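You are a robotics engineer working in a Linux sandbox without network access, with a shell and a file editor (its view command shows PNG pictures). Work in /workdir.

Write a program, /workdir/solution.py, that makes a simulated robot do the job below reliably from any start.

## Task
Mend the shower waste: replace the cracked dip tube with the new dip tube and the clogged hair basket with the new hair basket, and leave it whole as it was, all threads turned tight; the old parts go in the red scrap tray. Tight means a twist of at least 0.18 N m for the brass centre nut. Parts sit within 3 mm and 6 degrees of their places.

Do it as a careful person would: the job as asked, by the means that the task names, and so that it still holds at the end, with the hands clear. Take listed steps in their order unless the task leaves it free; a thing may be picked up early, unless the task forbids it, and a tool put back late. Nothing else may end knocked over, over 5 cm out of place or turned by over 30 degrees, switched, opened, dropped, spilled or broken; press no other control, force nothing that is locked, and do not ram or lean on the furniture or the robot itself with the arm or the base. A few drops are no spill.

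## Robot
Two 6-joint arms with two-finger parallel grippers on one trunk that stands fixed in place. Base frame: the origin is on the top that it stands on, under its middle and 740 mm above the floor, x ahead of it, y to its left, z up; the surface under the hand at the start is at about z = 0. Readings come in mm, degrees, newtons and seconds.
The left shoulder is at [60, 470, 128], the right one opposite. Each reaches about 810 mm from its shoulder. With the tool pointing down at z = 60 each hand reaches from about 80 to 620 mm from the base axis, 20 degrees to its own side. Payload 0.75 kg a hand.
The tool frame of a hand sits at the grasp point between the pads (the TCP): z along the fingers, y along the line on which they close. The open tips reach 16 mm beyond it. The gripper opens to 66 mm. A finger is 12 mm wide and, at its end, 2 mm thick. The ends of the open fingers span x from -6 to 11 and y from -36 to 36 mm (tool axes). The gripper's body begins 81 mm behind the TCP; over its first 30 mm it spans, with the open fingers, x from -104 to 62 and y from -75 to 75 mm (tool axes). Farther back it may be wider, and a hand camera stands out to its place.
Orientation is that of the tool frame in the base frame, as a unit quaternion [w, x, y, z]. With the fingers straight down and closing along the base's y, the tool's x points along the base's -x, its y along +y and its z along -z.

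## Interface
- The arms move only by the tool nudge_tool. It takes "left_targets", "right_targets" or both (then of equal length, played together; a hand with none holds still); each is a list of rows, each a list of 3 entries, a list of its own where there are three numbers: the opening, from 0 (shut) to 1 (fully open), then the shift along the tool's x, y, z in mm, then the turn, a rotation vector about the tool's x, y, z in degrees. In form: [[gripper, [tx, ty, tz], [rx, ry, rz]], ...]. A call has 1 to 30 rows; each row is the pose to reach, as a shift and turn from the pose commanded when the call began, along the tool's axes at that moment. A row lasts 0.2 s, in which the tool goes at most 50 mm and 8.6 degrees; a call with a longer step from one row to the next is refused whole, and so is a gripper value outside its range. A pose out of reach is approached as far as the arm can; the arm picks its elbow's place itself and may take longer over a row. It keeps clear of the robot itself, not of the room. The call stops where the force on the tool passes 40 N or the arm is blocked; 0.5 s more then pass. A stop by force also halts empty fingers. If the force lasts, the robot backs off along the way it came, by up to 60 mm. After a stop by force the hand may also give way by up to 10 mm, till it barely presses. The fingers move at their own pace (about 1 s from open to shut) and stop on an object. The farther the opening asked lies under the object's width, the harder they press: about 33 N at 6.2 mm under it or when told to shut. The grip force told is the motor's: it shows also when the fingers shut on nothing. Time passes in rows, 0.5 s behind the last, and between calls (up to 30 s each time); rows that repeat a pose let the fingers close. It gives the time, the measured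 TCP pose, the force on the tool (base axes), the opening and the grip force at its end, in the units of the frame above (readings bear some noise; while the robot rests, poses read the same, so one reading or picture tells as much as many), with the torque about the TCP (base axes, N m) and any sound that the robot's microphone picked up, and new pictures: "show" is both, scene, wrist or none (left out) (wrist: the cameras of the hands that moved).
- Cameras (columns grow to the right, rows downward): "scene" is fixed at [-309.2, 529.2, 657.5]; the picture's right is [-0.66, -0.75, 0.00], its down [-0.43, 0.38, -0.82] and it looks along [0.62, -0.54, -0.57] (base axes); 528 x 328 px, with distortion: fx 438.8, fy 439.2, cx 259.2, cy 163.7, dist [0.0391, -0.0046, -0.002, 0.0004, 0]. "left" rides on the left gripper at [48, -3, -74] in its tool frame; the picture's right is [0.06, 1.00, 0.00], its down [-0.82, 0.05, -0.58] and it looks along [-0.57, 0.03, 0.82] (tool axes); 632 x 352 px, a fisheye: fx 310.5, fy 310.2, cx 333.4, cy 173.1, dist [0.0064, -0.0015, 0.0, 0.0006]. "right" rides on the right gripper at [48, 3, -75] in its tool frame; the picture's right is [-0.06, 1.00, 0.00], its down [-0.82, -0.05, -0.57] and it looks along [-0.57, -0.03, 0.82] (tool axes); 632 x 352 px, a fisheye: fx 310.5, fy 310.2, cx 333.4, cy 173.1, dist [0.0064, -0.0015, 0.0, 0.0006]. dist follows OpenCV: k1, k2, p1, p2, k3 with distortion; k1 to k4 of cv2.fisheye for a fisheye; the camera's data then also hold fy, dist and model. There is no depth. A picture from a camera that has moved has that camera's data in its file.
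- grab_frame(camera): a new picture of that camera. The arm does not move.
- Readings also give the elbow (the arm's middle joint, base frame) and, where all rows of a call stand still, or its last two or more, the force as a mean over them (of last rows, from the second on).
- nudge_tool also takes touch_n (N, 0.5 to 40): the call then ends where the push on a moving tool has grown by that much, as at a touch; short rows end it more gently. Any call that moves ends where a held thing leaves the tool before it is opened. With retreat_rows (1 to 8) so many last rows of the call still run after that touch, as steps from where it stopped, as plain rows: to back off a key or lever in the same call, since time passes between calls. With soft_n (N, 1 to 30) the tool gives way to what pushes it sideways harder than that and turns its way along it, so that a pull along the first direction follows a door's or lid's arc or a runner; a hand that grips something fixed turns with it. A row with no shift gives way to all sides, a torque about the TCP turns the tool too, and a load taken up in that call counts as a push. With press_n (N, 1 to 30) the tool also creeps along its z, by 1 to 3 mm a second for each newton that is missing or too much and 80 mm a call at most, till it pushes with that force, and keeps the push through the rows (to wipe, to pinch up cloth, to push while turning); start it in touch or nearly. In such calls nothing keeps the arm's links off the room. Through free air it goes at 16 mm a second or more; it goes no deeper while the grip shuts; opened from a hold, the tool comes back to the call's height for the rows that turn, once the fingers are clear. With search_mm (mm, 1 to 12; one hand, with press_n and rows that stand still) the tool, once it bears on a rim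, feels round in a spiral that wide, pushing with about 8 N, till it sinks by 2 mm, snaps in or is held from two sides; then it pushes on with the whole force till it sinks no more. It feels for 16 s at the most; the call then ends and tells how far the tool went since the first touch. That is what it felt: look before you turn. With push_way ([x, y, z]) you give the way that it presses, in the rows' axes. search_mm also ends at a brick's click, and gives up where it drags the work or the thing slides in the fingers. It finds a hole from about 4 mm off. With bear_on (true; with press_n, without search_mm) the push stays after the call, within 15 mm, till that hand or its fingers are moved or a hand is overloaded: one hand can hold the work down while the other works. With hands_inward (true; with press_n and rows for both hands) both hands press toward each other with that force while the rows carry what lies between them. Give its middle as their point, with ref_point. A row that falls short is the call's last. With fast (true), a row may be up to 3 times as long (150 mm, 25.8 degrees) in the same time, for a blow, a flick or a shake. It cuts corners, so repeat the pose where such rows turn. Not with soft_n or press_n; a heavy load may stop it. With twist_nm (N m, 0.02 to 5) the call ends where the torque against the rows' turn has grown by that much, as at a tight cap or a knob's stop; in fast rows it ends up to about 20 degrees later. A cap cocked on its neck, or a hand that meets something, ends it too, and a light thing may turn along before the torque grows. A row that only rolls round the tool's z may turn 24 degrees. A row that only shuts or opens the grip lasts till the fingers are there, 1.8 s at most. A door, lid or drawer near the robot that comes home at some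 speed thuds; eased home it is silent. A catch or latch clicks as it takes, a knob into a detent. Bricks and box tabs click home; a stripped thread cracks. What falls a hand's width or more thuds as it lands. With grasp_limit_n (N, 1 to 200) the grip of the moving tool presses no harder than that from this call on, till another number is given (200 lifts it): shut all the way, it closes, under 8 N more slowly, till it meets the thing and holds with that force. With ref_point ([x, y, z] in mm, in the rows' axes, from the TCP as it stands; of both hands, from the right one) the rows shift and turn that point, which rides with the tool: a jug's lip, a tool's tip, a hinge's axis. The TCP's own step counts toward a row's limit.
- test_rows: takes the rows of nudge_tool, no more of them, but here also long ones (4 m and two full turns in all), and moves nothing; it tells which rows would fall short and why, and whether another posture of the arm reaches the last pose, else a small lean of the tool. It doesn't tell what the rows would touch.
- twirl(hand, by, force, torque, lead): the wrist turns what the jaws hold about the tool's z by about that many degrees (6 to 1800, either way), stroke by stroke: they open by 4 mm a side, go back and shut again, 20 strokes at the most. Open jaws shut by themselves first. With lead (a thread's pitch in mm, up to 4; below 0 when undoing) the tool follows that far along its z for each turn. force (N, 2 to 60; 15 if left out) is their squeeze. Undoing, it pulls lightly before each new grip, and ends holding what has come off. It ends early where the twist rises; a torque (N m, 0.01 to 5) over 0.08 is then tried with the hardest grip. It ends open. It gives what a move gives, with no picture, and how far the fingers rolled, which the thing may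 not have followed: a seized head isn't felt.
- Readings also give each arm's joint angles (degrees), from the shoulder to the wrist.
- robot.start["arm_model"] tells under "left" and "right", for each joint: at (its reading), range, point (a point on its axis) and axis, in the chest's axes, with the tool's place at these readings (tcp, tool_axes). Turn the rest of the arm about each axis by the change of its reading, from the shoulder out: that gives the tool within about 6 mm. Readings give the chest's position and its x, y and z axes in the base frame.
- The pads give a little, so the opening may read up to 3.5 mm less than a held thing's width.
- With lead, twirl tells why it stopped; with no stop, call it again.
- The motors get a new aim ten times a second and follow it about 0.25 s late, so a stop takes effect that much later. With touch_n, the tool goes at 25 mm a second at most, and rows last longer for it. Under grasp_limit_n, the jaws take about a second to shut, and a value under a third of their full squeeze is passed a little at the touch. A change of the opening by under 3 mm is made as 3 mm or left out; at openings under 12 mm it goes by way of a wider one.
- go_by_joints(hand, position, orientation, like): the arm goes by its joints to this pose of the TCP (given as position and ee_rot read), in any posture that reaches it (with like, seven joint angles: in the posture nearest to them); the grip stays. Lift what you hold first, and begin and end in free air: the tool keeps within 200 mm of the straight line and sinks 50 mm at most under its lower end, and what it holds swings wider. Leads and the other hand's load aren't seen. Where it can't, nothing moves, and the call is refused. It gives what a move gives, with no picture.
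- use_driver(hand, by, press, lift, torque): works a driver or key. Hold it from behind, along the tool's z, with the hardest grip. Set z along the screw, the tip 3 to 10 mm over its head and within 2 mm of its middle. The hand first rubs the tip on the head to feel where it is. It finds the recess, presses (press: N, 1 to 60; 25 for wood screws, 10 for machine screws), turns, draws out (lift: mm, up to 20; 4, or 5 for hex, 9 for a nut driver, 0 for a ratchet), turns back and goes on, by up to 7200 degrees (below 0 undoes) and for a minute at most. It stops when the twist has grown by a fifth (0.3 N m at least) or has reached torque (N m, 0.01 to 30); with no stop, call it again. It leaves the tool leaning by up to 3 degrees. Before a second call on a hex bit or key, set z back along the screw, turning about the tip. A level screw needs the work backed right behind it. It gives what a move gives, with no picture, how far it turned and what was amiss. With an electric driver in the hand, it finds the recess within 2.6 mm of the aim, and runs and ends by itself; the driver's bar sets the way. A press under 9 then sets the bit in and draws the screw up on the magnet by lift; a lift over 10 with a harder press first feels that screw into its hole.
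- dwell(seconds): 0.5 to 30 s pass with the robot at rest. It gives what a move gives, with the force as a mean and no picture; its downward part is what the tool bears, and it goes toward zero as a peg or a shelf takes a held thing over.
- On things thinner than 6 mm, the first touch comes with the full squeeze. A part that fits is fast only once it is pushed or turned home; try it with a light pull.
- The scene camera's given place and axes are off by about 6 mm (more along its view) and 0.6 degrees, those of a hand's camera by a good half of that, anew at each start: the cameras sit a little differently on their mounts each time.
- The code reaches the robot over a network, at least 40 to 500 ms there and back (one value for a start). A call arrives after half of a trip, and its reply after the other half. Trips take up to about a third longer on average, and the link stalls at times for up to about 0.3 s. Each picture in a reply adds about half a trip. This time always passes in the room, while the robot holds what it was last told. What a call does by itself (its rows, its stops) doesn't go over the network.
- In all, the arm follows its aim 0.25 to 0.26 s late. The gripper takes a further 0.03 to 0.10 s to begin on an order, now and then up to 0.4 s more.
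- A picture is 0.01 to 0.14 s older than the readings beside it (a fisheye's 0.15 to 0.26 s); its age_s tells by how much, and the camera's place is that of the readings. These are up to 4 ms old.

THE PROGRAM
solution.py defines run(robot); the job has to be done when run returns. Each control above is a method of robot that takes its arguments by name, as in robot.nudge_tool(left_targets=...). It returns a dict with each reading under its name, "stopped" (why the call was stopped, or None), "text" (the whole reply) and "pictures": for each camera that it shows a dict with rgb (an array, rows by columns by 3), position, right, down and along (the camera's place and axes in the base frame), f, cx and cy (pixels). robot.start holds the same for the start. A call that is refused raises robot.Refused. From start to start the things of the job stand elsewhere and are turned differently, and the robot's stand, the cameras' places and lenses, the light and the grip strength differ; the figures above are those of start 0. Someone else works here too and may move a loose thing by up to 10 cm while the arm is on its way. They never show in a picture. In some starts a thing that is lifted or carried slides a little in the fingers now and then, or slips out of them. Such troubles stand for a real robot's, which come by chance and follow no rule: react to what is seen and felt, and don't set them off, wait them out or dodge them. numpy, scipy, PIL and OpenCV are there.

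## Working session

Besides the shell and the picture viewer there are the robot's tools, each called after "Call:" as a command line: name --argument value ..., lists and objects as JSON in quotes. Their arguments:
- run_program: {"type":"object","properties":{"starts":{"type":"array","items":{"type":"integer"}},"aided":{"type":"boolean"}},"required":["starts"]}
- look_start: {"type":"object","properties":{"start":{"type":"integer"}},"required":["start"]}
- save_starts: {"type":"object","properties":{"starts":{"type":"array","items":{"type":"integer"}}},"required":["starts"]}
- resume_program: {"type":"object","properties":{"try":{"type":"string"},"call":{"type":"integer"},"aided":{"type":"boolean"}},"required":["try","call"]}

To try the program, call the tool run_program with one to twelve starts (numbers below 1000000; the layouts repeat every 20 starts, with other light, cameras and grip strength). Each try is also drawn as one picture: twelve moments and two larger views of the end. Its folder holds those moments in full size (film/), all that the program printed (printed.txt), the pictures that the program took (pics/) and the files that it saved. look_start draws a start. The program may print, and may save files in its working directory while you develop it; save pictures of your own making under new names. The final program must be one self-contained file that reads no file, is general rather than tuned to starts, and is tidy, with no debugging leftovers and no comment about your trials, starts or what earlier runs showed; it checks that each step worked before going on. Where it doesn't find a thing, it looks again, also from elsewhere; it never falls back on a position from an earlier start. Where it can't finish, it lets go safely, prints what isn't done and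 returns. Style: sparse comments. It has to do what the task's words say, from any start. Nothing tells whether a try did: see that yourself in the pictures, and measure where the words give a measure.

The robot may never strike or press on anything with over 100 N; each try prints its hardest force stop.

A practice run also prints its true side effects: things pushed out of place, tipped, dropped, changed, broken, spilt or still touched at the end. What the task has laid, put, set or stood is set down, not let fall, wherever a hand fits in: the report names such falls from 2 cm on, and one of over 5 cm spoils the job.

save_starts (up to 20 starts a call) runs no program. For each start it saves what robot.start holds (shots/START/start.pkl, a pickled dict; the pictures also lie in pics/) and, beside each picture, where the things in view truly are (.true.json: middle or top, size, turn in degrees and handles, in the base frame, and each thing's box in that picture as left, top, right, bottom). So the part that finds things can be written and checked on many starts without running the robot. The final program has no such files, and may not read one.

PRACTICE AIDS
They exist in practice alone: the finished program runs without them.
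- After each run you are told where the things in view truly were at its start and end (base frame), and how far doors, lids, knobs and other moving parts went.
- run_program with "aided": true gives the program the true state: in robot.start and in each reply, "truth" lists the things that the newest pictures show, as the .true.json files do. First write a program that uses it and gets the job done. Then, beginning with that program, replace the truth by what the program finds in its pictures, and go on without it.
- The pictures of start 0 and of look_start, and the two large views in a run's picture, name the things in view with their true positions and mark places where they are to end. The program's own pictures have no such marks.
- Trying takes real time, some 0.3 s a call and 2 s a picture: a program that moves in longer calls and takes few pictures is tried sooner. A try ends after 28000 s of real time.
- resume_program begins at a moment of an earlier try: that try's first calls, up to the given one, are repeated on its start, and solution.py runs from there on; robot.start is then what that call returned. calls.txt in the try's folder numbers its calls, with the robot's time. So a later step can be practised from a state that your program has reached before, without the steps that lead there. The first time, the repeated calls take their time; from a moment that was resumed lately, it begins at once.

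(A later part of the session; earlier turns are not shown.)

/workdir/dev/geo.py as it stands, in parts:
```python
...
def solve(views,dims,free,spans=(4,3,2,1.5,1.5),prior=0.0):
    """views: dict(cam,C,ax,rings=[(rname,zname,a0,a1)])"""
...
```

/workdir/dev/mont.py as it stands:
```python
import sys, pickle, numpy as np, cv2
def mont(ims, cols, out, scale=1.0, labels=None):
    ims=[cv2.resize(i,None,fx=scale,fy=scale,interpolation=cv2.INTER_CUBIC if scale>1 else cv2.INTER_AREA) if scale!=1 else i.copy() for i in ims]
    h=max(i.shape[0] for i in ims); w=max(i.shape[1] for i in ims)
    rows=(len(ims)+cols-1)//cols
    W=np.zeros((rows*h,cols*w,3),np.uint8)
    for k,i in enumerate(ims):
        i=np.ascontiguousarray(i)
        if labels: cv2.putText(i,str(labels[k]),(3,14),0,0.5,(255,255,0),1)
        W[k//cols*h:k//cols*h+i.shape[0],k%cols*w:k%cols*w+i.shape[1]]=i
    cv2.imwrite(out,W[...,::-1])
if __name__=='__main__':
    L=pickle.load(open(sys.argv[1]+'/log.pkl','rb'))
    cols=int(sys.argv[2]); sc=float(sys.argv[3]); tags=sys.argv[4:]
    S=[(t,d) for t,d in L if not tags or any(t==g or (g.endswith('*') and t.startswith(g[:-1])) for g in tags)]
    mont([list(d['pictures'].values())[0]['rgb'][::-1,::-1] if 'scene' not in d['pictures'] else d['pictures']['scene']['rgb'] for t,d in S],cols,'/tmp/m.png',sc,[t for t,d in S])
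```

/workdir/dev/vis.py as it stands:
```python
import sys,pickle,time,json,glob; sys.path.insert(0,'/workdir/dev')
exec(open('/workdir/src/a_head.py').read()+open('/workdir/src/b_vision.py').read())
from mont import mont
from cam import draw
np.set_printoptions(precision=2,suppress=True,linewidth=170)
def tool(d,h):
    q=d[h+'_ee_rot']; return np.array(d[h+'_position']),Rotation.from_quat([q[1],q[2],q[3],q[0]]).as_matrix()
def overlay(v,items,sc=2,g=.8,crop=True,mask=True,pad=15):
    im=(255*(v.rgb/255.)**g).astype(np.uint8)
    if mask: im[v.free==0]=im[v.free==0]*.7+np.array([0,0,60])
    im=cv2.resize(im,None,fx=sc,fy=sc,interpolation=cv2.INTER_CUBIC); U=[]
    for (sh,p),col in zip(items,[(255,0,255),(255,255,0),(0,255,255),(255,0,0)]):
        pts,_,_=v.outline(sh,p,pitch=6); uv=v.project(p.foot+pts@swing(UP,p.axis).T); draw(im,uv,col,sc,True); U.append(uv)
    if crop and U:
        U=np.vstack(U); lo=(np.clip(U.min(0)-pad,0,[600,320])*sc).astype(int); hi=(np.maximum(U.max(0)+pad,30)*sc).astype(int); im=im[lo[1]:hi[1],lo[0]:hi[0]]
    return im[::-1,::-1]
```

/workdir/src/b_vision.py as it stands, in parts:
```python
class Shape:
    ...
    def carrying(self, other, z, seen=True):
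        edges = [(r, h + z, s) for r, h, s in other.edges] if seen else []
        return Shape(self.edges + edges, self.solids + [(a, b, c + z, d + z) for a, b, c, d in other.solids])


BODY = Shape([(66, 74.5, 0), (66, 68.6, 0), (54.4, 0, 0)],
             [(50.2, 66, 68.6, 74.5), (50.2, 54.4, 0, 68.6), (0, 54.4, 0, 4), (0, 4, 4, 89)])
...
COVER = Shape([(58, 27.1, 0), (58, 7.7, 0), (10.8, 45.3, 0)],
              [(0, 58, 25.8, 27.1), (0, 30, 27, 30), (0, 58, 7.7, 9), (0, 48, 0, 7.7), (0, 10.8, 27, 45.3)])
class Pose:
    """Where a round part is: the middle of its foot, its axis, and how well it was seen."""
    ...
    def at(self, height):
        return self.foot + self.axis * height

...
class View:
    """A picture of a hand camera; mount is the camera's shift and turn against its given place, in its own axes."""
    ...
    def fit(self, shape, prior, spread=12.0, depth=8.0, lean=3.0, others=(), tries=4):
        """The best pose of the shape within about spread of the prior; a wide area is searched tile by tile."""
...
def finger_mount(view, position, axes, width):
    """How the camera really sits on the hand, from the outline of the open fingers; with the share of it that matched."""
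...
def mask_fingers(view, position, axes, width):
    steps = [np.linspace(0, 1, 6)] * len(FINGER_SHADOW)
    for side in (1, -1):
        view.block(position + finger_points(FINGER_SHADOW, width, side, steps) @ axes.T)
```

```bash
cd /workdir; cat > /tmp/a.py <<'E'
import pickle,numpy as np,sys
sys.path.insert(0,'dev'); from kin import *
np.set_printoptions(precision=2,suppress=True,linewidth=200)
for st in (0,7):
  s,rec=pickle.load(open('runs/009_start%s/rec.pkl'%st,'rb'))
  m=s['arm_model']['right']
  Q=[];DQ=[]
  for k,(cp,cR,d,pic) in enumerate(rec):
    q=np.array(d['right_joint angles'])[J]; p,A,Jc=fk(m,q)
    qq=d['right_ee_rot']; R=Rot.from_quat([*qq[1:],qq[0]]).as_matrix(); P=np.array(d['right_position'])
    e=np.r_[cp-P,Rot.from_matrix(cR@R.T).as_rotvec(degrees=True)]
    Q.append(q); DQ.append(np.linalg.solve(Jc,e))
  Q=np.array(Q);DQ=np.array(DQ)
  for b in range(3):
    q=Q[b*121:(b+1)*121]; dq=DQ[b*121:(b+1)*121]; mv=np.diff(q,axis=0)
    print(st,b,q[0],dq[0])
    for j in range(6):
        up=dq[1:,j][mv[:,j]>.15]; dn=dq[1:,j][mv[:,j]<-.15]
        print('   ',j,'up %.2f +- %.2f (%d)  dn %.2f +- %.2f (%d)'%(up.mean(),up.std(),len(up),dn.mean(),dn.std(),len(dn)),' min max %.2f %.2f'%(dq[:,j].min(),dq[:,j].max()))
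E
python3 /tmp/a.py
cat > /tmp/b.py <<'E'
exec(open('/workdir/dev/vis.py').read())
SHUT=BODY.carrying(COVER,67)
for st in (0,7):
  s,rec=pickle.load(open('runs/009_start%s/rec.pkl'%st,'rb'))
  p,R=tool(s,'right'); mount,ok=finger_mount(View(s['pictures']['right'],np.zeros(6)),p,R,66); print(mount,ok)
  T=[t for t in json.load(open(f'shots/{st}/pics/000_scene.true.json' if 0 else glob.glob(f'shots/{st}/**/*scene*.true.json',recursive=True)[0]))]
  prior=None
  for k,(cp,cR,d,pic) in enumerate(rec):
    if pic is None: continue
    p,R=tool(d,'right'); v=View(pic,mount); mask_fingers(v,p,R,66)
    if prior is None:
        c=[t for t in T if t['name']=='chrome waste cover' and 'centre' in t][0]['centre']; print(c)
        prior=v.fit(SHUT,Pose([c[0],c[1],0]),25,15,4)
    f=v.fit(SHUT,prior,5,8,4)
    print(k,p,f.at(100),f.axis*57.3,round(f.score,2),round(f.seen,2))
  mont([overlay(v,[(SHUT,f)],crop=False)],1,f'/tmp/m{st}.png')
E
python3 /tmp/b.py
```

```text
0 0 [66.1 21.9 73.1  0.1 86.6 65.5] [-0.19 -0.2  -1.06 -0.06 -0.28  0.39]
    0 up 0.13 +- 0.06 (8)  dn -0.18 +- 0.05 (9)  min max -0.32 0.28
    1 up -0.42 +- 0.14 (9)  dn -1.93 +- 0.21 (9)  min max -2.20 -0.18
    2 up 0.07 +- 0.26 (22)  dn -0.82 +- 0.20 (23)  min max -1.39 0.41
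    3 up 0.08 +- 0.15 (8)  dn -0.08 +- 0.16 (10)  min max -0.42 0.43
    4 up 0.12 +- 0.21 (22)  dn -0.29 +- 0.22 (23)  min max -0.57 0.77
    5 up 0.18 +- 0.15 (16)  dn -0.15 +- 0.11 (17)  min max -0.49 0.53
0 1 [73.4 42.8 41.6  0.  96.3 72.7] [-0.56 -0.73  0.71  0.01 -0.81  0.13]
    0 up 0.21 +- 0.05 (6)  dn -0.20 +- 0.04 (8)  min max -0.56 0.37
    1 up -0.32 +- 0.20 (11)  dn -2.33 +- 0.12 (14)  min max -2.54 0.03
    2 up 0.06 +- 0.32 (27)  dn -1.00 +- 0.47 (25)  min max -1.79 0.82
    3 up 0.10 +- 0.13 (9)  dn -0.04 +- 0.12 (9)  min max -0.36 0.38
    4 up 0.21 +- 0.33 (27)  dn -0.23 +- 0.24 (28)  min max -0.81 0.92
    5 up 0.26 +- 0.13 (14)  dn -0.22 +- 0.14 (12)  min max -0.41 0.47
0 2 [ 66.3   3.4 111.    0.   66.   66.1] [ 0.1  -0.19  0.26 -0.08 -0.48  0.24]
    0 up 0.18 +- 0.07 (13)  dn -0.21 +- 0.08 (14)  min max -0.34 0.47
    1 up -0.22 +- 0.11 (11)  dn -1.39 +- 0.07 (9)  min max -1.52 0.02
    2 up 0.06 +- 0.10 (16)  dn -0.74 +- 0.17 (14)  min max -1.09 0.26
    3 up 0.06 +- 0.16 (10)  dn -0.10 +- 0.19 (14)  min max -0.43 0.46
    4 up 0.09 +- 0.17 (22)  dn -0.23 +- 0.16 (19)  min max -0.62 0.40
    5 up 0.17 +- 0.18 (23)  dn -0.19 +- 0.15 (24)  min max -0.61 0.60
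7 0 [66.2 21.8 72.3 -0.1 86.2 65.5] [-0.31 -0.12 -0.19  0.14  0.    0.37]
    0 up 0.16 +- 0.06 (9)  dn -0.14 +- 0.06 (10)  min max -0.31 0.33
    1 up -0.27 +- 0.09 (10)  dn -1.92 +- 0.12 (9)  min max -2.16 -0.11
    2 up -0.04 +- 0.22 (26)  dn -0.80 +- 0.14 (24)  min max -1.02 0.42
    3 up 0.14 +- 0.11 (6)  dn -0.01 +- 0.09 (7)  min max -0.47 0.42
    4 up 0.20 +- 0.16 (24)  dn -0.14 +- 0.21 (25)  min max -0.62 0.56
    5 up 0.12 +- 0.13 (19)  dn -0.23 +- 0.11 (20)  min max -0.51 0.41
7 1 [73.3 42.5 42.2  0.2 95.9 72.6] [-0.37 -0.38  0.05 -0.16 -0.32  0.18]
    0 up 0.22 +- 0.05 (8)  dn -0.14 +- 0.09 (6)  min max -0.37 0.31
    1 up -0.39 +- 0.24 (13)  dn -2.34 +- 0.16 (13)  min max -2.70 -0.02
    2 up -0.17 +- 0.44 (35)  dn -0.77 +- 0.43 (34)  min max -1.61 0.82
    3 up 0.16 +- 0.11 (8)  dn -0.17 +- 0.17 (8)  min max -0.43 0.48
    4 up 0.13 +- 0.31 (37)  dn -0.07 +- 0.30 (37)  min max -0.92 0.81
    5 up 0.16 +- 0.11 (15)  dn -0.16 +- 0.11 (15)  min max -0.55 0.39
7 2 [ 66.3   3.4 111.2  -0.1  65.9  66.4] [ 0.03 -0.12  0.01  0.2  -0.31 -0.06]
    0 up 0.16 +- 0.10 (10)  dn -0.16 +- 0.06 (13)  min max -0.42 0.51
    1 up -0.22 +- 0.10 (9)  dn -1.44 +- 0.05 (8)  min max -1.61 -0.12
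    2 up 0.02 +- 0.13 (16)  dn -0.71 +- 0.07 (14)  min max -0.91 0.37
    3 up 0.10 +- 0.13 (8)  dn -0.07 +- 0.17 (11)  min max -0.53 0.62
    4 up 0.06 +- 0.11 (17)  dn -0.21 +- 0.21 (19)  min max -0.71 0.54
    5 up 0.09 +- 0.18 (18)  dn -0.09 +- 0.13 (19)  min max -0.51 0.71
[-0.58 -1.04  9.48 -0.56 -0.21  0.4 ] 1.0Traceback (most recent call last):
  File "/tmp/b.py", line 12, in <module>
    c=[t for t in T if t['name']=='chrome waste cover' and 'centre' in t][0]['centre']; print(c)
                       ~^^^^^^^^
TypeError: string indices must be integers, not 'str'
```

```bash
cd /workdir; ls shots/0 shots/0/*; python3 -c "
import json;d=json.load(open('shots/0/pics/000_scene.true.json'));print(d)" | cut -c1-2500
```

```text
shots/0/start.pkl

shots/0:
pics
start.pkl

shots/0/pics:
000_left.json
000_left.png
000_left.true.json
000_right.json
000_right.png
000_right.true.json
000_scene.json
000_scene.png
000_scene.true.json
{'time_s': 0.0, 'things': [{'name': 'shower waste body', 'centre': [285.0, -32.0, 45.0], 'size': [132.0, 153.0, 89.0], 'yaw': -95.0, 'tilt': 0, 'foot_top_z': [0.0, 89.0], 'box': [246, 169, 305, 217]}, {'name': 'new dip tube', 'centre': [269.0, 302.0, 28.0], 'size': [99.0, 99.0, 48.0], 'yaw': -171.0, 'tilt': 0, 'foot_top_z': [4.0, 52.0], 'box': [119, 243, 174, 286]}, {'name': 'new hair basket', 'centre': [263.0, 166.0, 19.0], 'size': [49.0, 49.0, 30.0], 'yaw': -88.0, 'tilt': 0, 'foot_top_z': [4.0, 34.0], 'box': [196, 224, 221, 249]}, {'name': 'chrome waste cover', 'centre': [275.0, -31.0, 90.0], 'size': [116.0, 116.0, 45.0], 'yaw': -95.0, 'tilt': 0, 'foot_top_z': [67.0, 112.0], 'box': [249, 154, 302, 192]}, {'name': 'cracked dip tube', 'centre': [275.0, -31.0, 42.0], 'size': [99.0, 99.0, 48.0], 'yaw': -95.0, 'tilt': 0, 'foot_top_z': [18.0, 66.0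], 'box': [260, 182, 293, 187]}, {'name': 'red scrap tray', 'top': [252.0, -283.0, 4.0], 'size': [188.0, 228.0], 'yaw': -108.0}, {'name': 'waste spares tray', 'centre': [275.0, 235.0, 19.0], 'size': [228.0, 268.0, 38.0], 'yaw': -90.0, 'tilt': 0, 'foot_top_z': [0.0, 38.0], 'box': [95, 199, 262, 331]}, {'name': 'red scrap tray', 'centre': [252.0, -283.0, 14.0], 'size': [200.0, 240.0, 28.0], 'yaw': -108.0, 'tilt': 0, 'foot_top_z': [0.0, 28.0], 'box': [297, 128, 409, 200]}, {'name': 'shower waste leaflet', 'centre': [533.0, -51.0, 133.0], 'size': [420.0, 193.0, 265.0], 'yaw': -90.0, 'tilt': 0, 'foot_top_z': [0.0, 265.0], 'box': [127, 35, 294, 203]}]}
```

```bash
cd /workdir; cat >> dev/vis.py <<'E'
def start_truth(st):
    out={}
    for f in glob.glob(f'/workdir/shots/{st%20}/pics/*.true.json'):
        for t in json.load(open(f))['things']:
            if 'centre' in t: out[t['name']]=t
    return out
E
cat > /tmp/b.py <<'E'
exec(open('/workdir/dev/vis.py').read())
SHUT=BODY.carrying(COVER,67)
ims=[]
for st in (0,7):
  s,rec=pickle.load(open('runs/009_start%s/rec.pkl'%st,'rb'))
  p,R=tool(s,'right'); mount,ok=finger_mount(View(s['pictures']['right'],np.zeros(6)),p,R,66); print(mount,ok)
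  prior=None
  for k,(cp,cR,d,pic) in enumerate(rec):
    if pic is None: continue
    p,R=tool(d,'right'); v=View(pic,mount); mask_fingers(v,p,R,66)
    if prior is None:
        c=start_truth(st)['chrome waste cover']['centre']; print(c)
        prior=v.fit(SHUT,Pose([c[0],c[1],0]),25,15,4)
    f=v.fit(SHUT,prior,5,8,4)
    print(k,p,f.at(100),f.axis*57.3,round(f.score,2),round(f.seen,2))
  ims.append(overlay(v,[(SHUT,f)],crop=False))
mont(ims,1,f'/tmp/m.png')
E
python3 /tmp/b.py
```

```text
[-0.58 -1.04  9.48 -0.56 -0.21  0.4 ] 1.0
[275.0, -31.0, 90.0]
4 [247.6 -46.7 163.9] [278.95 -40.81 101.69] [ 1.23  1.68 57.26] 0.76 0.86
8 [248.3 -45.2 167.5] [278.9  -40.77 101.56] [ 1.23  1.85 57.26] 0.74 0.84
12 [248.3 -45.6 159.7] [278.99 -40.69 101.54] [ 1.16  1.6  57.27] 0.75 0.81
16 [248.8 -45.2 153.9] [279.21 -40.32 101.52] [ 1.16  1.8  57.26] 0.75 0.79
20 [248.3 -46.8 156.2] [279.26 -40.48 101.63] [ 1.15  1.72 57.26] 0.74 0.81
24 [251.  -40.9 157.4] [278.96 -40.5  101.69] [ 1.2   1.79 57.26] 0.79 0.78
28 [251.6 -39.4 155.8] [279.15 -40.44 101.66] [ 1.17  1.8  57.26] 0.79 0.77
32 [249.9 -44.3 148.7] [279.19 -40.32 101.67] [ 1.28  1.73 57.26] 0.75 0.79
36 [247.4 -50.1 149.8] [279.27 -40.33 101.52] [ 1.27  1.73 57.26] 0.73 0.87
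40 [248.5 -47.3 155.6] [279.11 -40.38 101.48] [ 1.13  1.71 57.26] 0.74 0.81
44 [244.8 -45.1 157.3] [279.2  -40.58 101.6 ] [ 1.17  1.75 57.26] 0.74 0.88
48 [241.8 -43.  157.9] [279.17 -40.61 101.55] [ 1.17  1.79 57.26] 0.72 0.88
52 [248.1 -45.6 157.3] [279.1  -40.51 101.55] [ 1.26  1.71 57.26] 0.76 0.81
56 [252.9 -47.3 157.4] [278.85 -40.46 101.64] [ 1.19  1.68 57.26] 0.76 0.78
60 [250.7 -46.2 157.5] [279.01 -40.83 101.68] [ 1.23  1.64 57.26] 0.75 0.78
64 [249.3 -47.4 158.1] [278.97 -40.64 101.61] [ 1.23  1.56 57.27] 0.75 0.85
68 [250.1 -46.1 157.5] [279.05 -40.69 101.8 ] [ 1.19  1.68 57.26] 0.78 0.82
72 [250.1 -45.6 148.9] [279.31 -40.22 101.76] [ 1.21  1.7  57.26] 0.76 0.78
76 [249.8 -45.1 149.2] [279.42 -40.27 101.16] [ 1.33  1.84 57.25] 0.75 0.78
80 [248.2 -47.7 153.7] [279.13 -40.31 101.65] [ 1.21  1.66 57.26] 0.75 0.82
84 [248.  -46.8 157.5] [278.77 -40.39 101.45] [ 1.23  1.69 57.26] 0.76 0.83
88 [249.7 -47.4 157.5] [278.86 -40.59 101.38] [ 1.19  1.55 57.27] 0.76 0.81
92 [249.7 -46.7 157.6] [279.14 -40.69 101.52] [ 1.21  1.63 57.26] 0.75 0.79
96 [250.7 -46.7 157.6] [279.26 -40.83 101.56] [ 1.16  1.67 57.26] 0.76 0.77
100 [248.3 -45.8 157.2] [279.14 -40.47 101.5 ] [ 1.16  1.64 57.26] 0.75 0.81
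104 [248.3 -45.7 157. ] [279.09 -40.42 101.63] [ 1.23  1.7  57.26] 0.76 0.81
108 [248.2 -45.8 157. ] [279.24 -40.57 101.56] [ 1.27  1.71 57.26] 0.76 0.81
112 [248.6 -45.5 157. ] [278.95 -40.54 101.55] [ 1.23  1.79 57.26] 0.76 0.8
116 [249.2 -46.  156.9] [279.15 -40.55 101.5 ] [ 1.22  1.72 57.26] 0.76 0.8
120 [248.6 -45.7 156.9] [279.03 -40.44 101.56] [ 1.16  1.76 57.26] 0.76 0.8
[ 1.96  0.55 -1.67  0.31  0.61  0.14] 0.9875
[268.0, -20.0, 90.0]
4 [248.4 -46.5 164.8] [275.67 -26.2   97.63] [-1.75  2.47 57.22] 0.72 0.93
8 [249.1 -45.4 167.2] [275.82 -26.41  97.58] [-1.75  2.51 57.22] 0.72 0.92
12 [249.5 -45.2 161.6] [275.76 -26.32  97.66] [-1.79  2.47 57.22] 0.7 0.9
16 [249.4 -45.6 153.9] [275.32 -25.81  97.45] [-1.76  2.48 57.22] 0.7 0.9
20 [248.9 -46.6 157.1] [275.36 -25.98  97.49] [-1.74  2.52 57.22] 0.71 0.93
24 [251.2 -41.7 158.2] [275.8  -25.98  97.71] [-1.71  2.64 57.21] 0.7 0.87
28 [252.2 -39.9 156.1] [275.76 -26.21  97.45] [-1.66  2.69 57.21] 0.7 0.86
32 [249.7 -44.7 148.7] [275.41 -25.45  97.58] [-1.65  2.66 57.21] 0.72 0.91
36 [247.4 -50.3 149.6] [274.89 -25.76  97.33] [-1.78  2.34 57.22] 0.69 0.92
40 [248.7 -47.2 156.4] [275.29 -26.08  97.44] [-1.74  2.35 57.23] 0.72 0.93
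44 [245.3 -45.1 157.1] [275.46 -25.62  97.62] [-1.95  2.6  57.21] 0.7 0.93
48 [242.9 -43.8 157. ] [275.73 -25.04  97.87] [-2.05  2.9  57.19] 0.69 0.93
52 [248.1 -45.8 157.2] [275.48 -25.88  97.82] [-1.82  2.45 57.22] 0.71 0.93
56 [254.4 -48.  157.6] [275.36 -26.41  97.43] [-1.56  2.45 57.23] 0.68 0.84
60 [251.5 -46.6 157.5] [275.62 -26.45  97.42] [-1.58  2.35 57.23] 0.69 0.86
64 [250.1 -47.7 158.6] [275.45 -26.28  97.68] [-1.59  2.41 57.23] 0.71 0.9
68 [250.6 -45.5 157.3] [275.43 -25.96  97.79] [-1.61  2.7  57.21] 0.71 0.89
72 [250.9 -44.7 149.9] [275.26 -25.81  97.39] [-1.57  2.46 57.23] 0.71 0.87
76 [250.2 -44.7 149.9] [275.06 -25.62  97.24] [-1.74  2.49 57.22] 0.71 0.88
80 [249.3 -46.8 153.8] [275.26 -25.93  97.51] [-1.65  2.44 57.22] 0.71 0.91
84 [248.6 -46.5 156.5] [275.24 -26.17  97.16] [-1.75  2.33 57.23] 0.72 0.93
88 [250.6 -46.8 156.4] [275.2  -26.29  96.8 ] [-1.67  2.33 57.23] 0.7 0.93
92 [250.2 -46.5 156.4] [275.15 -26.1   97.44] [-1.64  2.47 57.22] 0.7 0.9
96 [250.5 -46.5 156.3] [275.65 -25.97  97.84] [-1.73  2.6  57.21] 0.7 0.86
100 [249.6 -46.3 156.4] [275.22 -26.21  97.5 ] [-1.68  2.34 57.23] 0.72 0.9
104 [249.4 -46.4 156.6] [275.37 -26.11  97.41] [-1.72  2.32 57.23] 0.72 0.93
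108 [249.7 -46.7 156.9] [275.21 -26.24  97.61] [-1.73  2.39 57.22] 0.7 0.93
112 [250.  -46.  156.4] [275.48 -26.14  97.56] [-1.69  2.52 57.22] 0.7 0.89
116 [249.9 -46.  156.5] [275.25 -26.22  97.57] [-1.71  2.38 57.23] 0.71 0.88
120 [249.6 -45.8 156.6] [275.26 -26.24  97.35] [-1.78  2.41 57.22] 0.71 0.9
```

View /tmp/m.png

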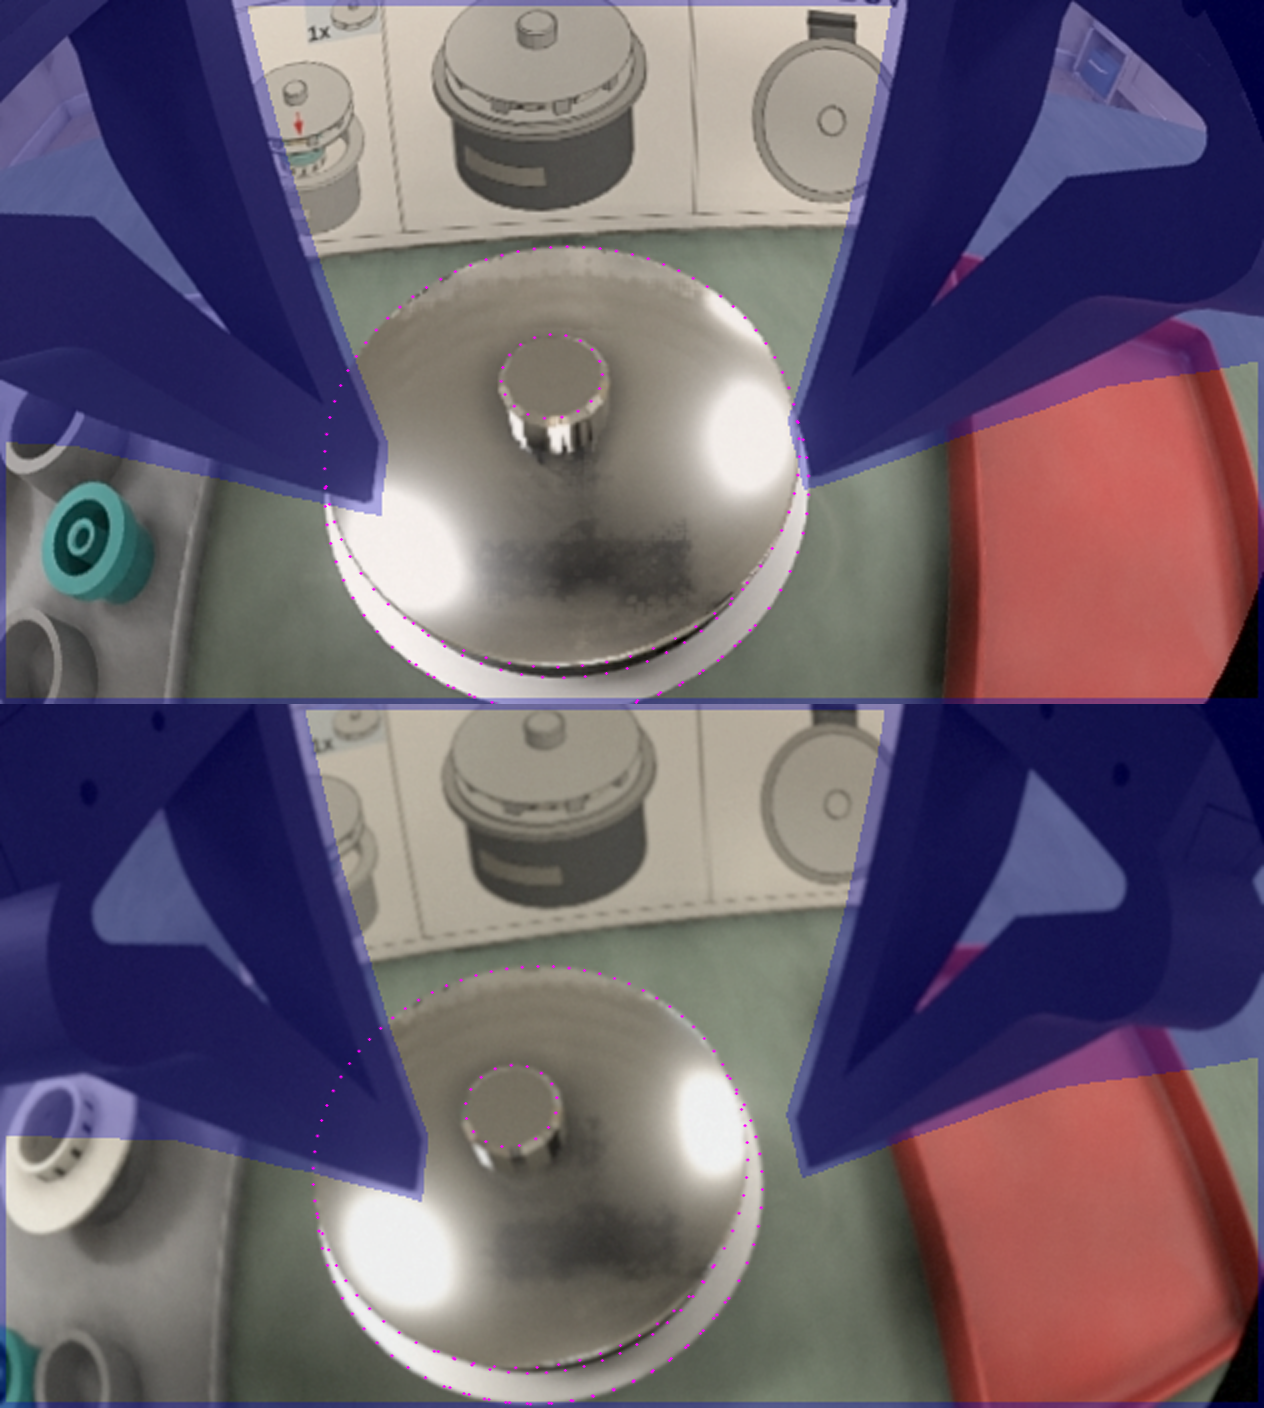

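```bash
cd /workdir; python3 - <<'E'
import pickle
s,rec=pickle.load(open('runs/009_start0/rec.pkl','rb'))
print({k:(v if k not in('pictures','arm_model','text') else '...') for k,v in s.items()})
print(s['arm_model'].keys(), s['arm_model']['left'])
print(rec[3][2])
print({k:v for k,v in s['pictures']['left'].items() if k!='rgb'})
E
cat dev/e7.py; cat dev/e6.py; cat runs/008_start0/calls.txt | tail -30 | cut -c1-200
```

```text
{'stopped': None, 'text': '...', 'time_s': 0.0, 'left_position': [311.0, 167.0, 235.7], 'left_ee_rot': [-0.005, 0.002, 1.0, 0.007], 'left_force': [0.2, 0.3, 0.2], 'left_wrist_torque': [0.0, 0.0, 0.04], 'left_width': 66.0, 'left_gripper_force': 0.0, 'left_joint angles': [50.4, 7.4, 0.0, 79.3, 0.0, 94.4, 50.1], 'left_elbow': [122.0, 395.0, 418.0], 'right_position': [313.7, -160.6, 236.1], 'right_ee_rot': [-0.005, -0.003, 1.0, -0.006], 'right_force': [0.8, 0.6, -0.8], 'right_wrist_torque': [-0.05, -0.03, -0.03], 'right_width': 66.0, 'right_gripper_force': 0.1, 'right_joint angles': [50.6, 8.6, 0.0, 77.6, 0.1, 94.7, 50.2], 'right_elbow': [126.0, -390.0, 416.1], 'chest position': [-0.2, -0.0, 128.1], 'chest axes': [[1.0, 0.0004, 0.0], [-0.0004, 1.0, 0.0], [0.0, 0.0, 1.0]], 'pictures': '...', 'arm_model': '...'}
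dict_keys(['left', 'right']) {'at': [50.37, 7.37, 0.01, 79.25, -0.01, 94.38, 50.13], 'range': [[-175.0, 175.0], [-104.0, 70.0], [0.0, 0.0], [2.0, 178.0], [-175.0, 175.0], [-105.0, 126.0], [-175.0, 175.0]], 'point': [[60.0, 470.0, -48.0], [60.0, 470.0, 0.0], [60.0, 470.0, 0.0], [122.2, 394.9, 289.9], [249.6, 241.1, 301.7], [313.2, 164.2, 307.6], [312.1, 165.6, 202.9]], 'axis': [[0.0, 0.0, -1.0], [0.7702, 0.6378, 0.0], [0.0, 0.0, 0.0], [0.7702, 0.6378, 0.0], [-0.6367, 0.7689, -0.0589], [0.7702, 0.6378, 0.0001], [0.011, -0.0135, 0.9998]], 'slides': [False, False, False, False, False, False, False], 'tcp': [311.1, 166.9, 107.9], 'tool_axes': [[-0.9999, 0.0033, 0.0103], [0.0034, 0.9999, 0.0135], [-0.0102, 0.0135, -0.9999]]}
{'stopped': None, 'text': "time_s: 7.2\nleft_position: [250.7, 298.5, 249.2]\nleft_ee_rot: [-0.004, 0.002, 1.0, 0.006]\nleft_force: [1.6, -2.3, 1.0]\nleft_mean force: [2.31, -2.25, 1.2]\nleft_wrist_torque: [-0.1, -0.05, 0.02]\nleft_width: 66.0\nleft_gripper_force: 0.0\nleft_joint angles: [42.1, -18.7, 0.0, 105.4, -0.1, 94.2, 41.9]\nleft_elbow: [29.9, 497.0, 431.0]\nright_position: [247.5, -46.7, 161.7]\nright_ee_rot: [-0.005, -0.003, 1.0, -0.01]\nright_force: [-2.0, -5.2, -2.5]\nright_mean force: [-2.51, -5.72, -2.48]\nright_wrist_torque: [0.16, -0.05, 0.04]\nright_width: 66.0\nright_gripper_force: 0.1\nright_joint angles: [66.1, 22.1, 0.0, 72.1, 0.1, 87.1, 65.7]\nright_elbow: [128.2, -316.2, 383.1]\nright joints allow a turn about the tool's z of: [110.0, -240.0]\nchest position: [-0.2, -0.0, 128.1]\nchest axes: [[1.0, 0.0, 0.0], [0.0, 1.0, 0.0], [0.0, 0.0, 1.0]]", 'time_s': 7.2, 'left_position': [250.7, 298.5, 249.2], 'left_ee_rot': [-0.004, 0.002, 1.0, 0.006], 'left_force': [1.6, -2.3, 1.0], 'left_mean force': [2.31, -2.25, 1.2], 'left_wrist_torque': [-0.1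, -0.05, 0.02], 'left_width': 66.0, 'left_gripper_force': 0.0, 'left_joint angles': [42.1, -18.7, 0.0, 105.4, -0.1, 94.2, 41.9], 'left_elbow': [29.9, 497.0, 431.0], 'right_position': [247.5, -46.7, 161.7], 'right_ee_rot': [-0.005, -0.003, 1.0, -0.01], 'right_force': [-2.0, -5.2, -2.5], 'right_mean force': [-2.51, -5.72, -2.48], 'right_wrist_torque': [0.16, -0.05, 0.04], 'right_width': 66.0, 'right_gripper_force': 0.1, 'right_joint angles': [66.1, 22.1, 0.0, 72.1, 0.1, 87.1, 65.7], 'right_elbow': [128.2, -316.2, 383.1], "right joints allow a turn about the tool's z of": [110.0, -240.0], 'chest position': [-0.2, -0.0, 128.1], 'chest axes': [[1.0, 0.0, 0.0], [0.0, 1.0, 0.0], [0.0, 0.0, 1.0]]}
{'position': array([263.4, 162.9, 310.7]), 'right': array([-0.0583,  0.9982,  0.0138]), 'down': array([0.823 , 0.0402, 0.5666]), 'along': array([ 0.5651,  0.0444, -0.8239]), 'f': 310.5, 'cx': 333.4, 'cy': 173.1, 'fy': 310.2, 'dist': array([ 0.0064, -0.0015,  0.    ,  0.0006]), 'model': 'fisheye', 'age_s': 0.237}
def run(robot):
    L, R = Arm(robot, 'left'), Arm(robot, 'right')
    L.grip = 0; R.grip = 0
    RR = rz(20) @ DOWN
    rel(L, [0, 0, 20]); rel(L, [-15, 35, 30], 2)
    rel(R, [0, 0, 40], 2); L.snap('under'); R.snap('held')
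    R.move([130, -100, 190], RR); R.move([130, -100, 80], RR); R.snap('held2')
    tr(rel(R, [0, 0, -45], 5, touch_n=6), 'cover'); tr(R.snap('down'), 'cover')
    R.grip = 1; rel(R, [0, 0, 0]); R.snap('let'); rel(R, [0, 0, 60], 2); tr(R.snap('cover0'), 'cover')
    R.move([80, -100, 130], DOWN); R.snap('cover1')
    L.move([250, 200, 200], L.R, grip=1)
    C = np.array([271, -39, 0.])
    R.move([120, -39, 170], DOWN)
    R.move(C + [-110, 0, 130], ry(-20) @ DOWN); R.snap('in0')
    R.move(C + [-50, 0, 150], DOWN); R.snap('in1')
    R.move(C + [-20, 0, 160], DOWN); R.snap('in2')
    R.move(C + [0, 0, 125], DOWN); R.snap('in3')
    R.move(C + [10, 0, 150], ry(20) @ DOWN); d = R.snap('in4'); print(d['truth'])
def run(robot):
    L, R = Arm(robot, 'left'), Arm(robot, 'right')
    L.grip = 0
    RR = rz(20) @ DOWN
    R.move([277, -37, 150], RR); settle(R, [278, -38, 118], RR); R.snap('R0')
    for k in range(4):
        rel(L, [0, 0, -3.5]); tr(L.snap('L%d' % k), 'cover', 'body')
    R.grip = 0; rel(R, [0, 0, 0]); R.snap('R1')
    for k in range(10):
        rel(R, [0, 0, 4]); L.take(R.d); L.say('hold'); tr(L.snap('P%d' % k), 'cover', 'body')
54 55.7 s grab_frame
55 57.0 s nudge_tool
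56 58.2 s nudge_tool
57 59.6 s nudge_tool
58 61.1 s nudge_tool
59 61.4 s grab_frame
60 61.9 s grab_frame
61 64.0 s nudge_tool
62 65.6 s nudge_tool
63 65.9 s grab_frame
64 68.8 s nudge_tool
65 69.2 s grab_frame
66 71.1 s nudge_tool
67 71.4 s grab_frame
68 73.0 s nudge_tool
69 73.3 s grab_frame
70 74.9 s nudge_tool
71 75.2 s grab_frame
72 77.8 s nudge_tool
73 79.2 s nudge_tool
74 80.6 s nudge_tool
75 80.9 s grab_frame
76 82.5 s nudge_tool
77 82.8 s grab_frame
78 84.2 s nudge_tool
79 84.5 s grab_frame
80 85.9 s nudge_tool
81 86.2 s grab_frame
82 87.8 s nudge_tool
83 88.1 s grab_frame
```

```bash
cd /workdir; cat > /tmp/a.py <<'E'
import pickle,numpy as np,sys
sys.path.insert(0,'dev'); from kin import *
np.set_printoptions(precision=2,suppress=True,linewidth=200)
for st in (0,7):
  s,rec=pickle.load(open('runs/009_start%s/rec.pkl'%st,'rb'))
  m=s['arm_model']['right']
  DQ=[];W=[];JJ=[]
  for k,(cp,cR,d,pic) in enumerate(rec):
    q=np.array(d['right_joint angles'])[J]; p,A,Jc=fk(m,q)
    qq=d['right_ee_rot']; R=Rot.from_quat([*qq[1:],qq[0]]).as_matrix(); P=np.array(d['right_position'])
    e=np.r_[cp-P,Rot.from_matrix(cR@R.T).as_rotvec(degrees=True)]
    DQ.append(np.linalg.solve(Jc,e)); W.append(np.r_[d.get('right_mean force',d['right_force']),d['right_wrist_torque']]); JJ.append(Jc)
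  DQ=np.array(DQ);W=np.array(W)
  for b in range(3):
    sl=slice(b*121+1,(b+1)*121); X=np.c_[DQ[sl],np.ones(120)]
    Jc=JJ[b*121]; Jm=np.vstack([Jc[:3]*180/np.pi/1000,Jc[3:]])
    tau=-W[sl]@Jm
    C=np.linalg.lstsq(X,tau,rcond=None)[0]
    print(st,b); print(C.T, (tau-X@C).std(0))
E
python3 /tmp/a.py; grep -n "" runs/007_start0/printed.txt | cut -c1-230 | tail -75
```

```text
0 0
[[ 0.25 -0.02 -0.06  0.08 -0.05  0.07 -0.05]
 [ 0.09  0.46  2.17  0.17  1.59 -0.08  1.26]
 [ 0.23 -0.77  4.32  0.48  3.96 -0.13  1.09]
 [ 0.07 -0.01 -0.01  0.01  0.03 -0.01 -0.01]
 [ 0.12 -0.88  2.1   0.25  2.18 -0.07  0.11]
 [ 0.01 -0.01 -0.01 -0.03  0.    0.01 -0.01]] [0.09 0.24 0.6  0.04 0.32 0.02]
0 1
[[ 0.36 -0.06 -0.05  0.05 -0.04 -0.04 -0.08]
 [ 0.57  0.17  3.02 -0.26  3.13 -0.53  1.4 ]
 [ 0.88 -1.11  4.27 -0.5   5.12 -0.79  0.65]
 [ 0.04 -0.03 -0.04  0.04 -0.03  0.01 -0.04]
 [ 0.56 -1.36  2.85 -0.41  3.76 -0.47 -0.19]
 [ 0.03 -0.01 -0.02  0.02 -0.02  0.01 -0.02]] [0.11 0.5  0.81 0.05 0.59 0.02]
0 2
[[ 0.44 -0.01  0.02  0.13  0.1  -0.07 -0.01]
 [ 0.03  0.61  1.29 -0.1   0.47  0.03  0.82]
 [ 0.09 -0.64  3.12 -0.19  1.62  0.07  0.76]
 [ 0.1  -0.01 -0.01  0.11  0.04  0.04 -0.01]
 [ 0.14 -0.75  1.24 -0.05  0.94 -0.04  0.01]
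 [-0.04 -0.01 -0.03  0.02 -0.04  0.04 -0.01]] [0.07 0.11 0.38 0.04 0.17 0.02]
7 0
[[ 0.24 -0.03  0.03  0.11  0.07  0.06 -0.02]
 [ 0.33  0.48  2.07  0.17  1.31  0.05  1.15]
 [ 0.62 -0.77  4.21  0.08  3.47 -0.11  0.91]
 [-0.05 -0.01 -0.01  0.07 -0.07  0.08  0.01]
 [ 0.27 -0.88  2.13 -0.07  2.03 -0.12  0.05]
 [-0.03 -0.   -0.01 -0.01 -0.01  0.04 -0.  ]] [0.09 0.21 0.5  0.05 0.28 0.02]
7 1
[[ 0.2   0.    0.19  0.03  0.23  0.11  0.06]
 [ 0.26  0.39  3.16 -0.55  3.48 -0.62  1.64]
 [ 0.33 -0.74  4.6  -0.84  5.82 -0.88  1.07]
 [ 0.   -0.    0.03  0.07  0.01  0.09 -0.  ]
 [ 0.14 -1.09  3.07 -0.59  4.23 -0.5   0.1 ]
 [ 0.05 -0.   -0.01  0.03 -0.02  0.   -0.  ]] [0.09 0.53 0.87 0.05 0.63 0.02]
7 2
[[ 0.45  0.    0.01  0.06  0.03 -0.11 -0.01]
 [-0.12  0.57  1.1   0.04  0.36  0.2   0.73]
 [-0.66 -0.67  2.81  0.06  1.37  0.63  0.66]
 [ 0.17  0.    0.    0.19  0.02  0.04 -0.  ]
 [-0.5  -0.74  1.11 -0.11  0.73  0.26  0.  ]
 [-0.   -0.01 -0.    0.05 -0.    0.05 -0.  ]] [0.07 0.11 0.34 0.04 0.15 0.02]
1:  28.2 right move want [277. -37. 150.] at [276.1 -34.  141.8] rv [-0.81  0.46 19.45] F [3.7 7.  1.2] T [-0.02, 0.08, -0.03] w 66.0 0.0 None
2:  29.2 right move want [278. -38. 118.] at [280.  -38.8 118.7] rv [ 0.    0.12 20.15] F [4.1 7.7 0.7] T [-0.11, 0.04, -0.06] w 66.0 0.1 None
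3:  30.2 right move want [278. -38. 118.] at [280.  -38.9 118.8] rv [ 0.12  0.   20.04] F [ 3.3  7.7 -0.1] T [-0.12, 0.04, -0.02] w 66.0 0.0 None
4:  31.2 right move want [278. -38. 118.] at [278.2 -37.7 118.5] rv [ 0.23 -0.12 20.04] F [4.  7.6 1. ] T [-0.15, 0.05, 0.03] w 66.0 0.1 None
5:  32.9 left rel want [ 0.   0.  -3.5] at [247.   35.3  81.1] rv [  15.34  -73.32 -140.02] F [-0.4  0.3  1.4] T [0.11, 0.07, 0.05] w 0.0 26.0 None
6:     T shower waste body [286.0, -33.0, 45.0] yaw -96.0 tilt 0 [0.0, 89.0]
7:     T chrome waste cover [276.0, -32.0, 90.0] yaw -96.0 tilt 0 [67.0, 112.0]
8:  34.6 left rel want [ 0.   0.  -3.5] at [247.7  34.5  79.7] rv [  15.51  -73.69 -139.79] F [-0.7  1.2  2.4] T [0.12, 0.04, 0.0] w 0.0 25.4 None
9:     T shower waste body [286.0, -33.0, 45.0] yaw -96.0 tilt 0 [0.0, 89.0]
10:     T chrome waste cover [276.0, -32.0, 90.0] yaw -96.0 tilt 0 [67.0, 112.0]
11:  36.3 left rel want [ 0.   0.  -3.5] at [248.3  33.6  78.5] rv [  15.68  -74.19 -139.65] F [-0.8 -0.1  4.3] T [0.11, 0.02, 0.01] w 0.0 25.7 None
12:     T shower waste body [286.0, -33.0, 45.0] yaw -96.0 tilt 0 [0.0, 89.0]
13:     T chrome waste cover [276.0, -32.0, 90.0] yaw -96.0 tilt 0 [67.0, 112.0]
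14:  38.0 left rel want [ 0.   0.  -3.5] at [248.4  32.6  78.4] rv [  16.03  -74.79 -139.7 ] F [-2.6  4.5  9.4] T [0.09, -0.01, 0.0] w 0.0 25.9 None
15:     T shower waste body [286.0, -33.0, 45.0] yaw -96.0 tilt 0 [0.0, 89.0]
16:     T chrome waste cover [276.0, -32.0, 90.0] yaw -96.0 tilt 0 [67.0, 112.0]
17:  40.2 right rel want [0. 0. 0.] at [279.  -40.5 119. ] rv [-0.12  0.   19.58] F [2.9 2.3 0. ] T [-0.1, 0.04, -0.02] w 22.9 33.3 None
18:  41.9 right rel want [0. 0. 4.] at [279.  -40.5 119. ] rv [-0.12  0.   19.58] F [ 0.8 -1.3 -6.1] T [0.24, -0.06, -0.05] w 22.9 32.9 None
19:  41.9 left hold want None at [248.3  32.6  78.4] rv [  16.02  -75.11 -139.53] F [-0.8  3.1  7.5] T [0.08, -0.01, 0.03] w 0.0 25.8 None
20:     T shower waste body [286.0, -33.0, 45.0] yaw -96.0 tilt 0 [0.0, 89.0]
21:     T chrome waste cover [276.0, -32.0, 90.0] yaw -96.0 tilt 0 [67.0, 112.0]
22:  43.6 right rel want [0. 0. 4.] at [277.9 -42.1 119. ] rv [-0.58  0.35 19.34] F [ -0.9  -3.3 -11.3] T [0.21, -0.1, -0.1] w 22.6 32.9 None
23:  43.6 left hold want None at [247.8  32.   78.2] rv [  15.89  -75.22 -139.74] F [-1.1 -0.2  6.6] T [-0.01, -0.02, -0.03] w 0.0 25.6 None
24:     T shower waste body [285.0, -35.0, 45.0] yaw -96.0 tilt 0 [0.0, 89.0]
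25:     T chrome waste cover [274.0, -34.0, 90.0] yaw -96.0 tilt 0 [67.0, 112.0]
26:  45.3 right rel want [0. 0. 4.] at [276.  -43.5 119.6] rv [-1.15  0.81 19.34] F [ -1.6  -5.7 -14. ] T [0.16, -0.08, -0.1] w 22.6 32.9 None
27:  45.3 left hold want None at [246.8  31.4  78.4] rv [  15.88  -75.35 -139.68] F [-1.2  0.1  6. ] T [-0.02, -0.08, -0.03] w 0.0 25.5 None
28:     T shower waste body [283.0, -37.0, 45.0] yaw -97.0 tilt 0 [0.0, 90.0]
29:     T chrome waste cover [272.0, -36.0, 90.0] yaw -97.0 tilt 0 [67.0, 113.0]
30:  46.9 right rel want [0. 0. 4.] at [274.5 -44.5 120.1] rv [-1.61  1.15 19.47] F [ -2.3  -6.4 -16.7] T [-0.02, -0.1, -0.03] w 22.6 32.8 None
31:  46.9 left hold want None at [247.9  31.8  78.2] rv [  16.03  -75.29 -139.57] F [-0.4  0.3  7. ] T [-0.04, -0.06, 0.01] w 0.0 25.5 None
32:     T shower waste body [281.0, -39.0, 45.0] yaw -96.0 tilt 1 [0.0, 91.0]
33:     T chrome waste cover [271.0, -37.0, 91.0] yaw -96.0 tilt 1 [67.0, 114.0]
34:  48.6 right rel want [0. 0. 4.] at [276.6 -40.9 130.5] rv [-0.81  0.46 19.81] F [ 1.2  0.1 -3.7] T [0.0, -0.07, -0.03] w 22.6 33.5 None
35:     X ['heard: pop']
36:  48.6 left hold want None at [248.1  31.6  78.2] rv [  16.03  -75.29 -139.57] F [-0.6  0.7  6.4] T [-0.04, -0.04, -0.01] w 0.0 26.0 None
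37:     T shower waste body [281.0, -40.0, 45.0] yaw -96.0 tilt 0 [0.0, 89.0]
38:     T chrome waste cover [273.0, -33.0, 101.0] yaw -96.0 tilt 1 [77.0, 125.0]
39:  50.3 right rel want [0. 0. 4.] at [276.9 -40.3 133.6] rv [-0.81  0.35 19.81] F [ 0.3  0.4 -4.1] T [0.14, -0.13, -0.04] w 22.6 33.1 None
40:  50.3 left hold want None at [248.1  31.6  78.2] rv [  16.03  -75.29 -139.57] F [-1.1 -0.1  7. ] T [-0.03, -0.07, -0.02] w 0.0 25.8 None
41:     T shower waste body [281.0, -40.0, 45.0] yaw -96.0 tilt 0 [0.0, 89.0]
42:     T chrome waste cover [273.0, -33.0, 104.0] yaw -96.0 tilt 1 [81.0, 128.0]
43:  52.0 right rel want [0. 0. 4.] at [276.9 -39.7 138.8] rv [-0.69  0.35 19.81] F [-0.1  0.5 -4.1] T [0.14, -0.07, -0.03] w 22.6 33.1 None
44:  52.0 left hold want None at [248.2  31.6  78.2] rv [  16.03  -75.29 -139.57] F [0.2 0.9 6.4] T [-0.04, -0.07, 0.0] w 0.0 25.4 None
45:     T shower waste body [281.0, -40.0, 45.0] yaw -96.0 tilt 0 [0.0, 89.0]
46:     T chrome waste cover [274.0, -32.0, 109.0] yaw -96.0 tilt 1 [86.0, 133.0]
47:  53.7 right rel want [0. 0. 4.] at [276.8 -40.3 141.6] rv [-0.81  0.46 19.81] F [ 0.8  0.5 -3.5] T [0.12, -0.09, 0.04] w 22.6 32.9 None
48:  53.7 left hold want None at [248.2  31.6  78.2] rv [  16.03  -75.29 -139.57] F [-0.8  0.5  6.7] T [-0.06, -0.1, 0.01] w 0.0 26.0 None
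49:     T shower waste body [281.0, -40.0, 45.0] yaw -96.0 tilt 0 [0.0, 89.0]
50:     T chrome waste cover [273.0, -32.0, 112.0] yaw -96.0 tilt 1 [89.0, 136.0]
51:  55.4 right rel want [0. 0. 4.] at [276.5 -40.6 145.6] rv [-0.81  0.46 19.81] F [ 0.1  0.5 -3.9] T [0.1, -0.08, 0.01] w 22.6 33.3 None
52:  55.4 left hold want None at [248.3  31.6  78.2] rv [  16.03  -75.29 -139.57] F [-0.9  0.1  6. ] T [-0.05, -0.08, -0.04] w 0.0 25.5 None
53:     T shower waste body [281.0, -40.0, 45.0] yaw -96.0 tilt 0 [0.0, 89.0]
54:     T chrome waste cover [273.0, -33.0, 116.0] yaw -96.0 tilt 1 [93.0, 140.0]
55:  57.0 right rel want [0. 0. 4.] at [276.4 -40.8 149.6] rv [-0.81  0.46 19.81] F [ 0.1  0.9 -3.8] T [0.13, -0.09, 0.01] w 22.6 33.0 None
56:  57.0 left hold want None at [248.3  31.6  78.2] rv [  16.03  -75.29 -139.57] F [-0.2  0.   6.1] T [-0.05, -0.07, -0.01] w 0.0 25.6 None
57:     T shower waste body [281.0, -40.0, 45.0] yaw -96.0 tilt 0 [0.0, 89.0]
58:     T chrome waste cover [273.0, -33.0, 120.0] yaw -96.0 tilt 1 [97.0, 143.0]
```

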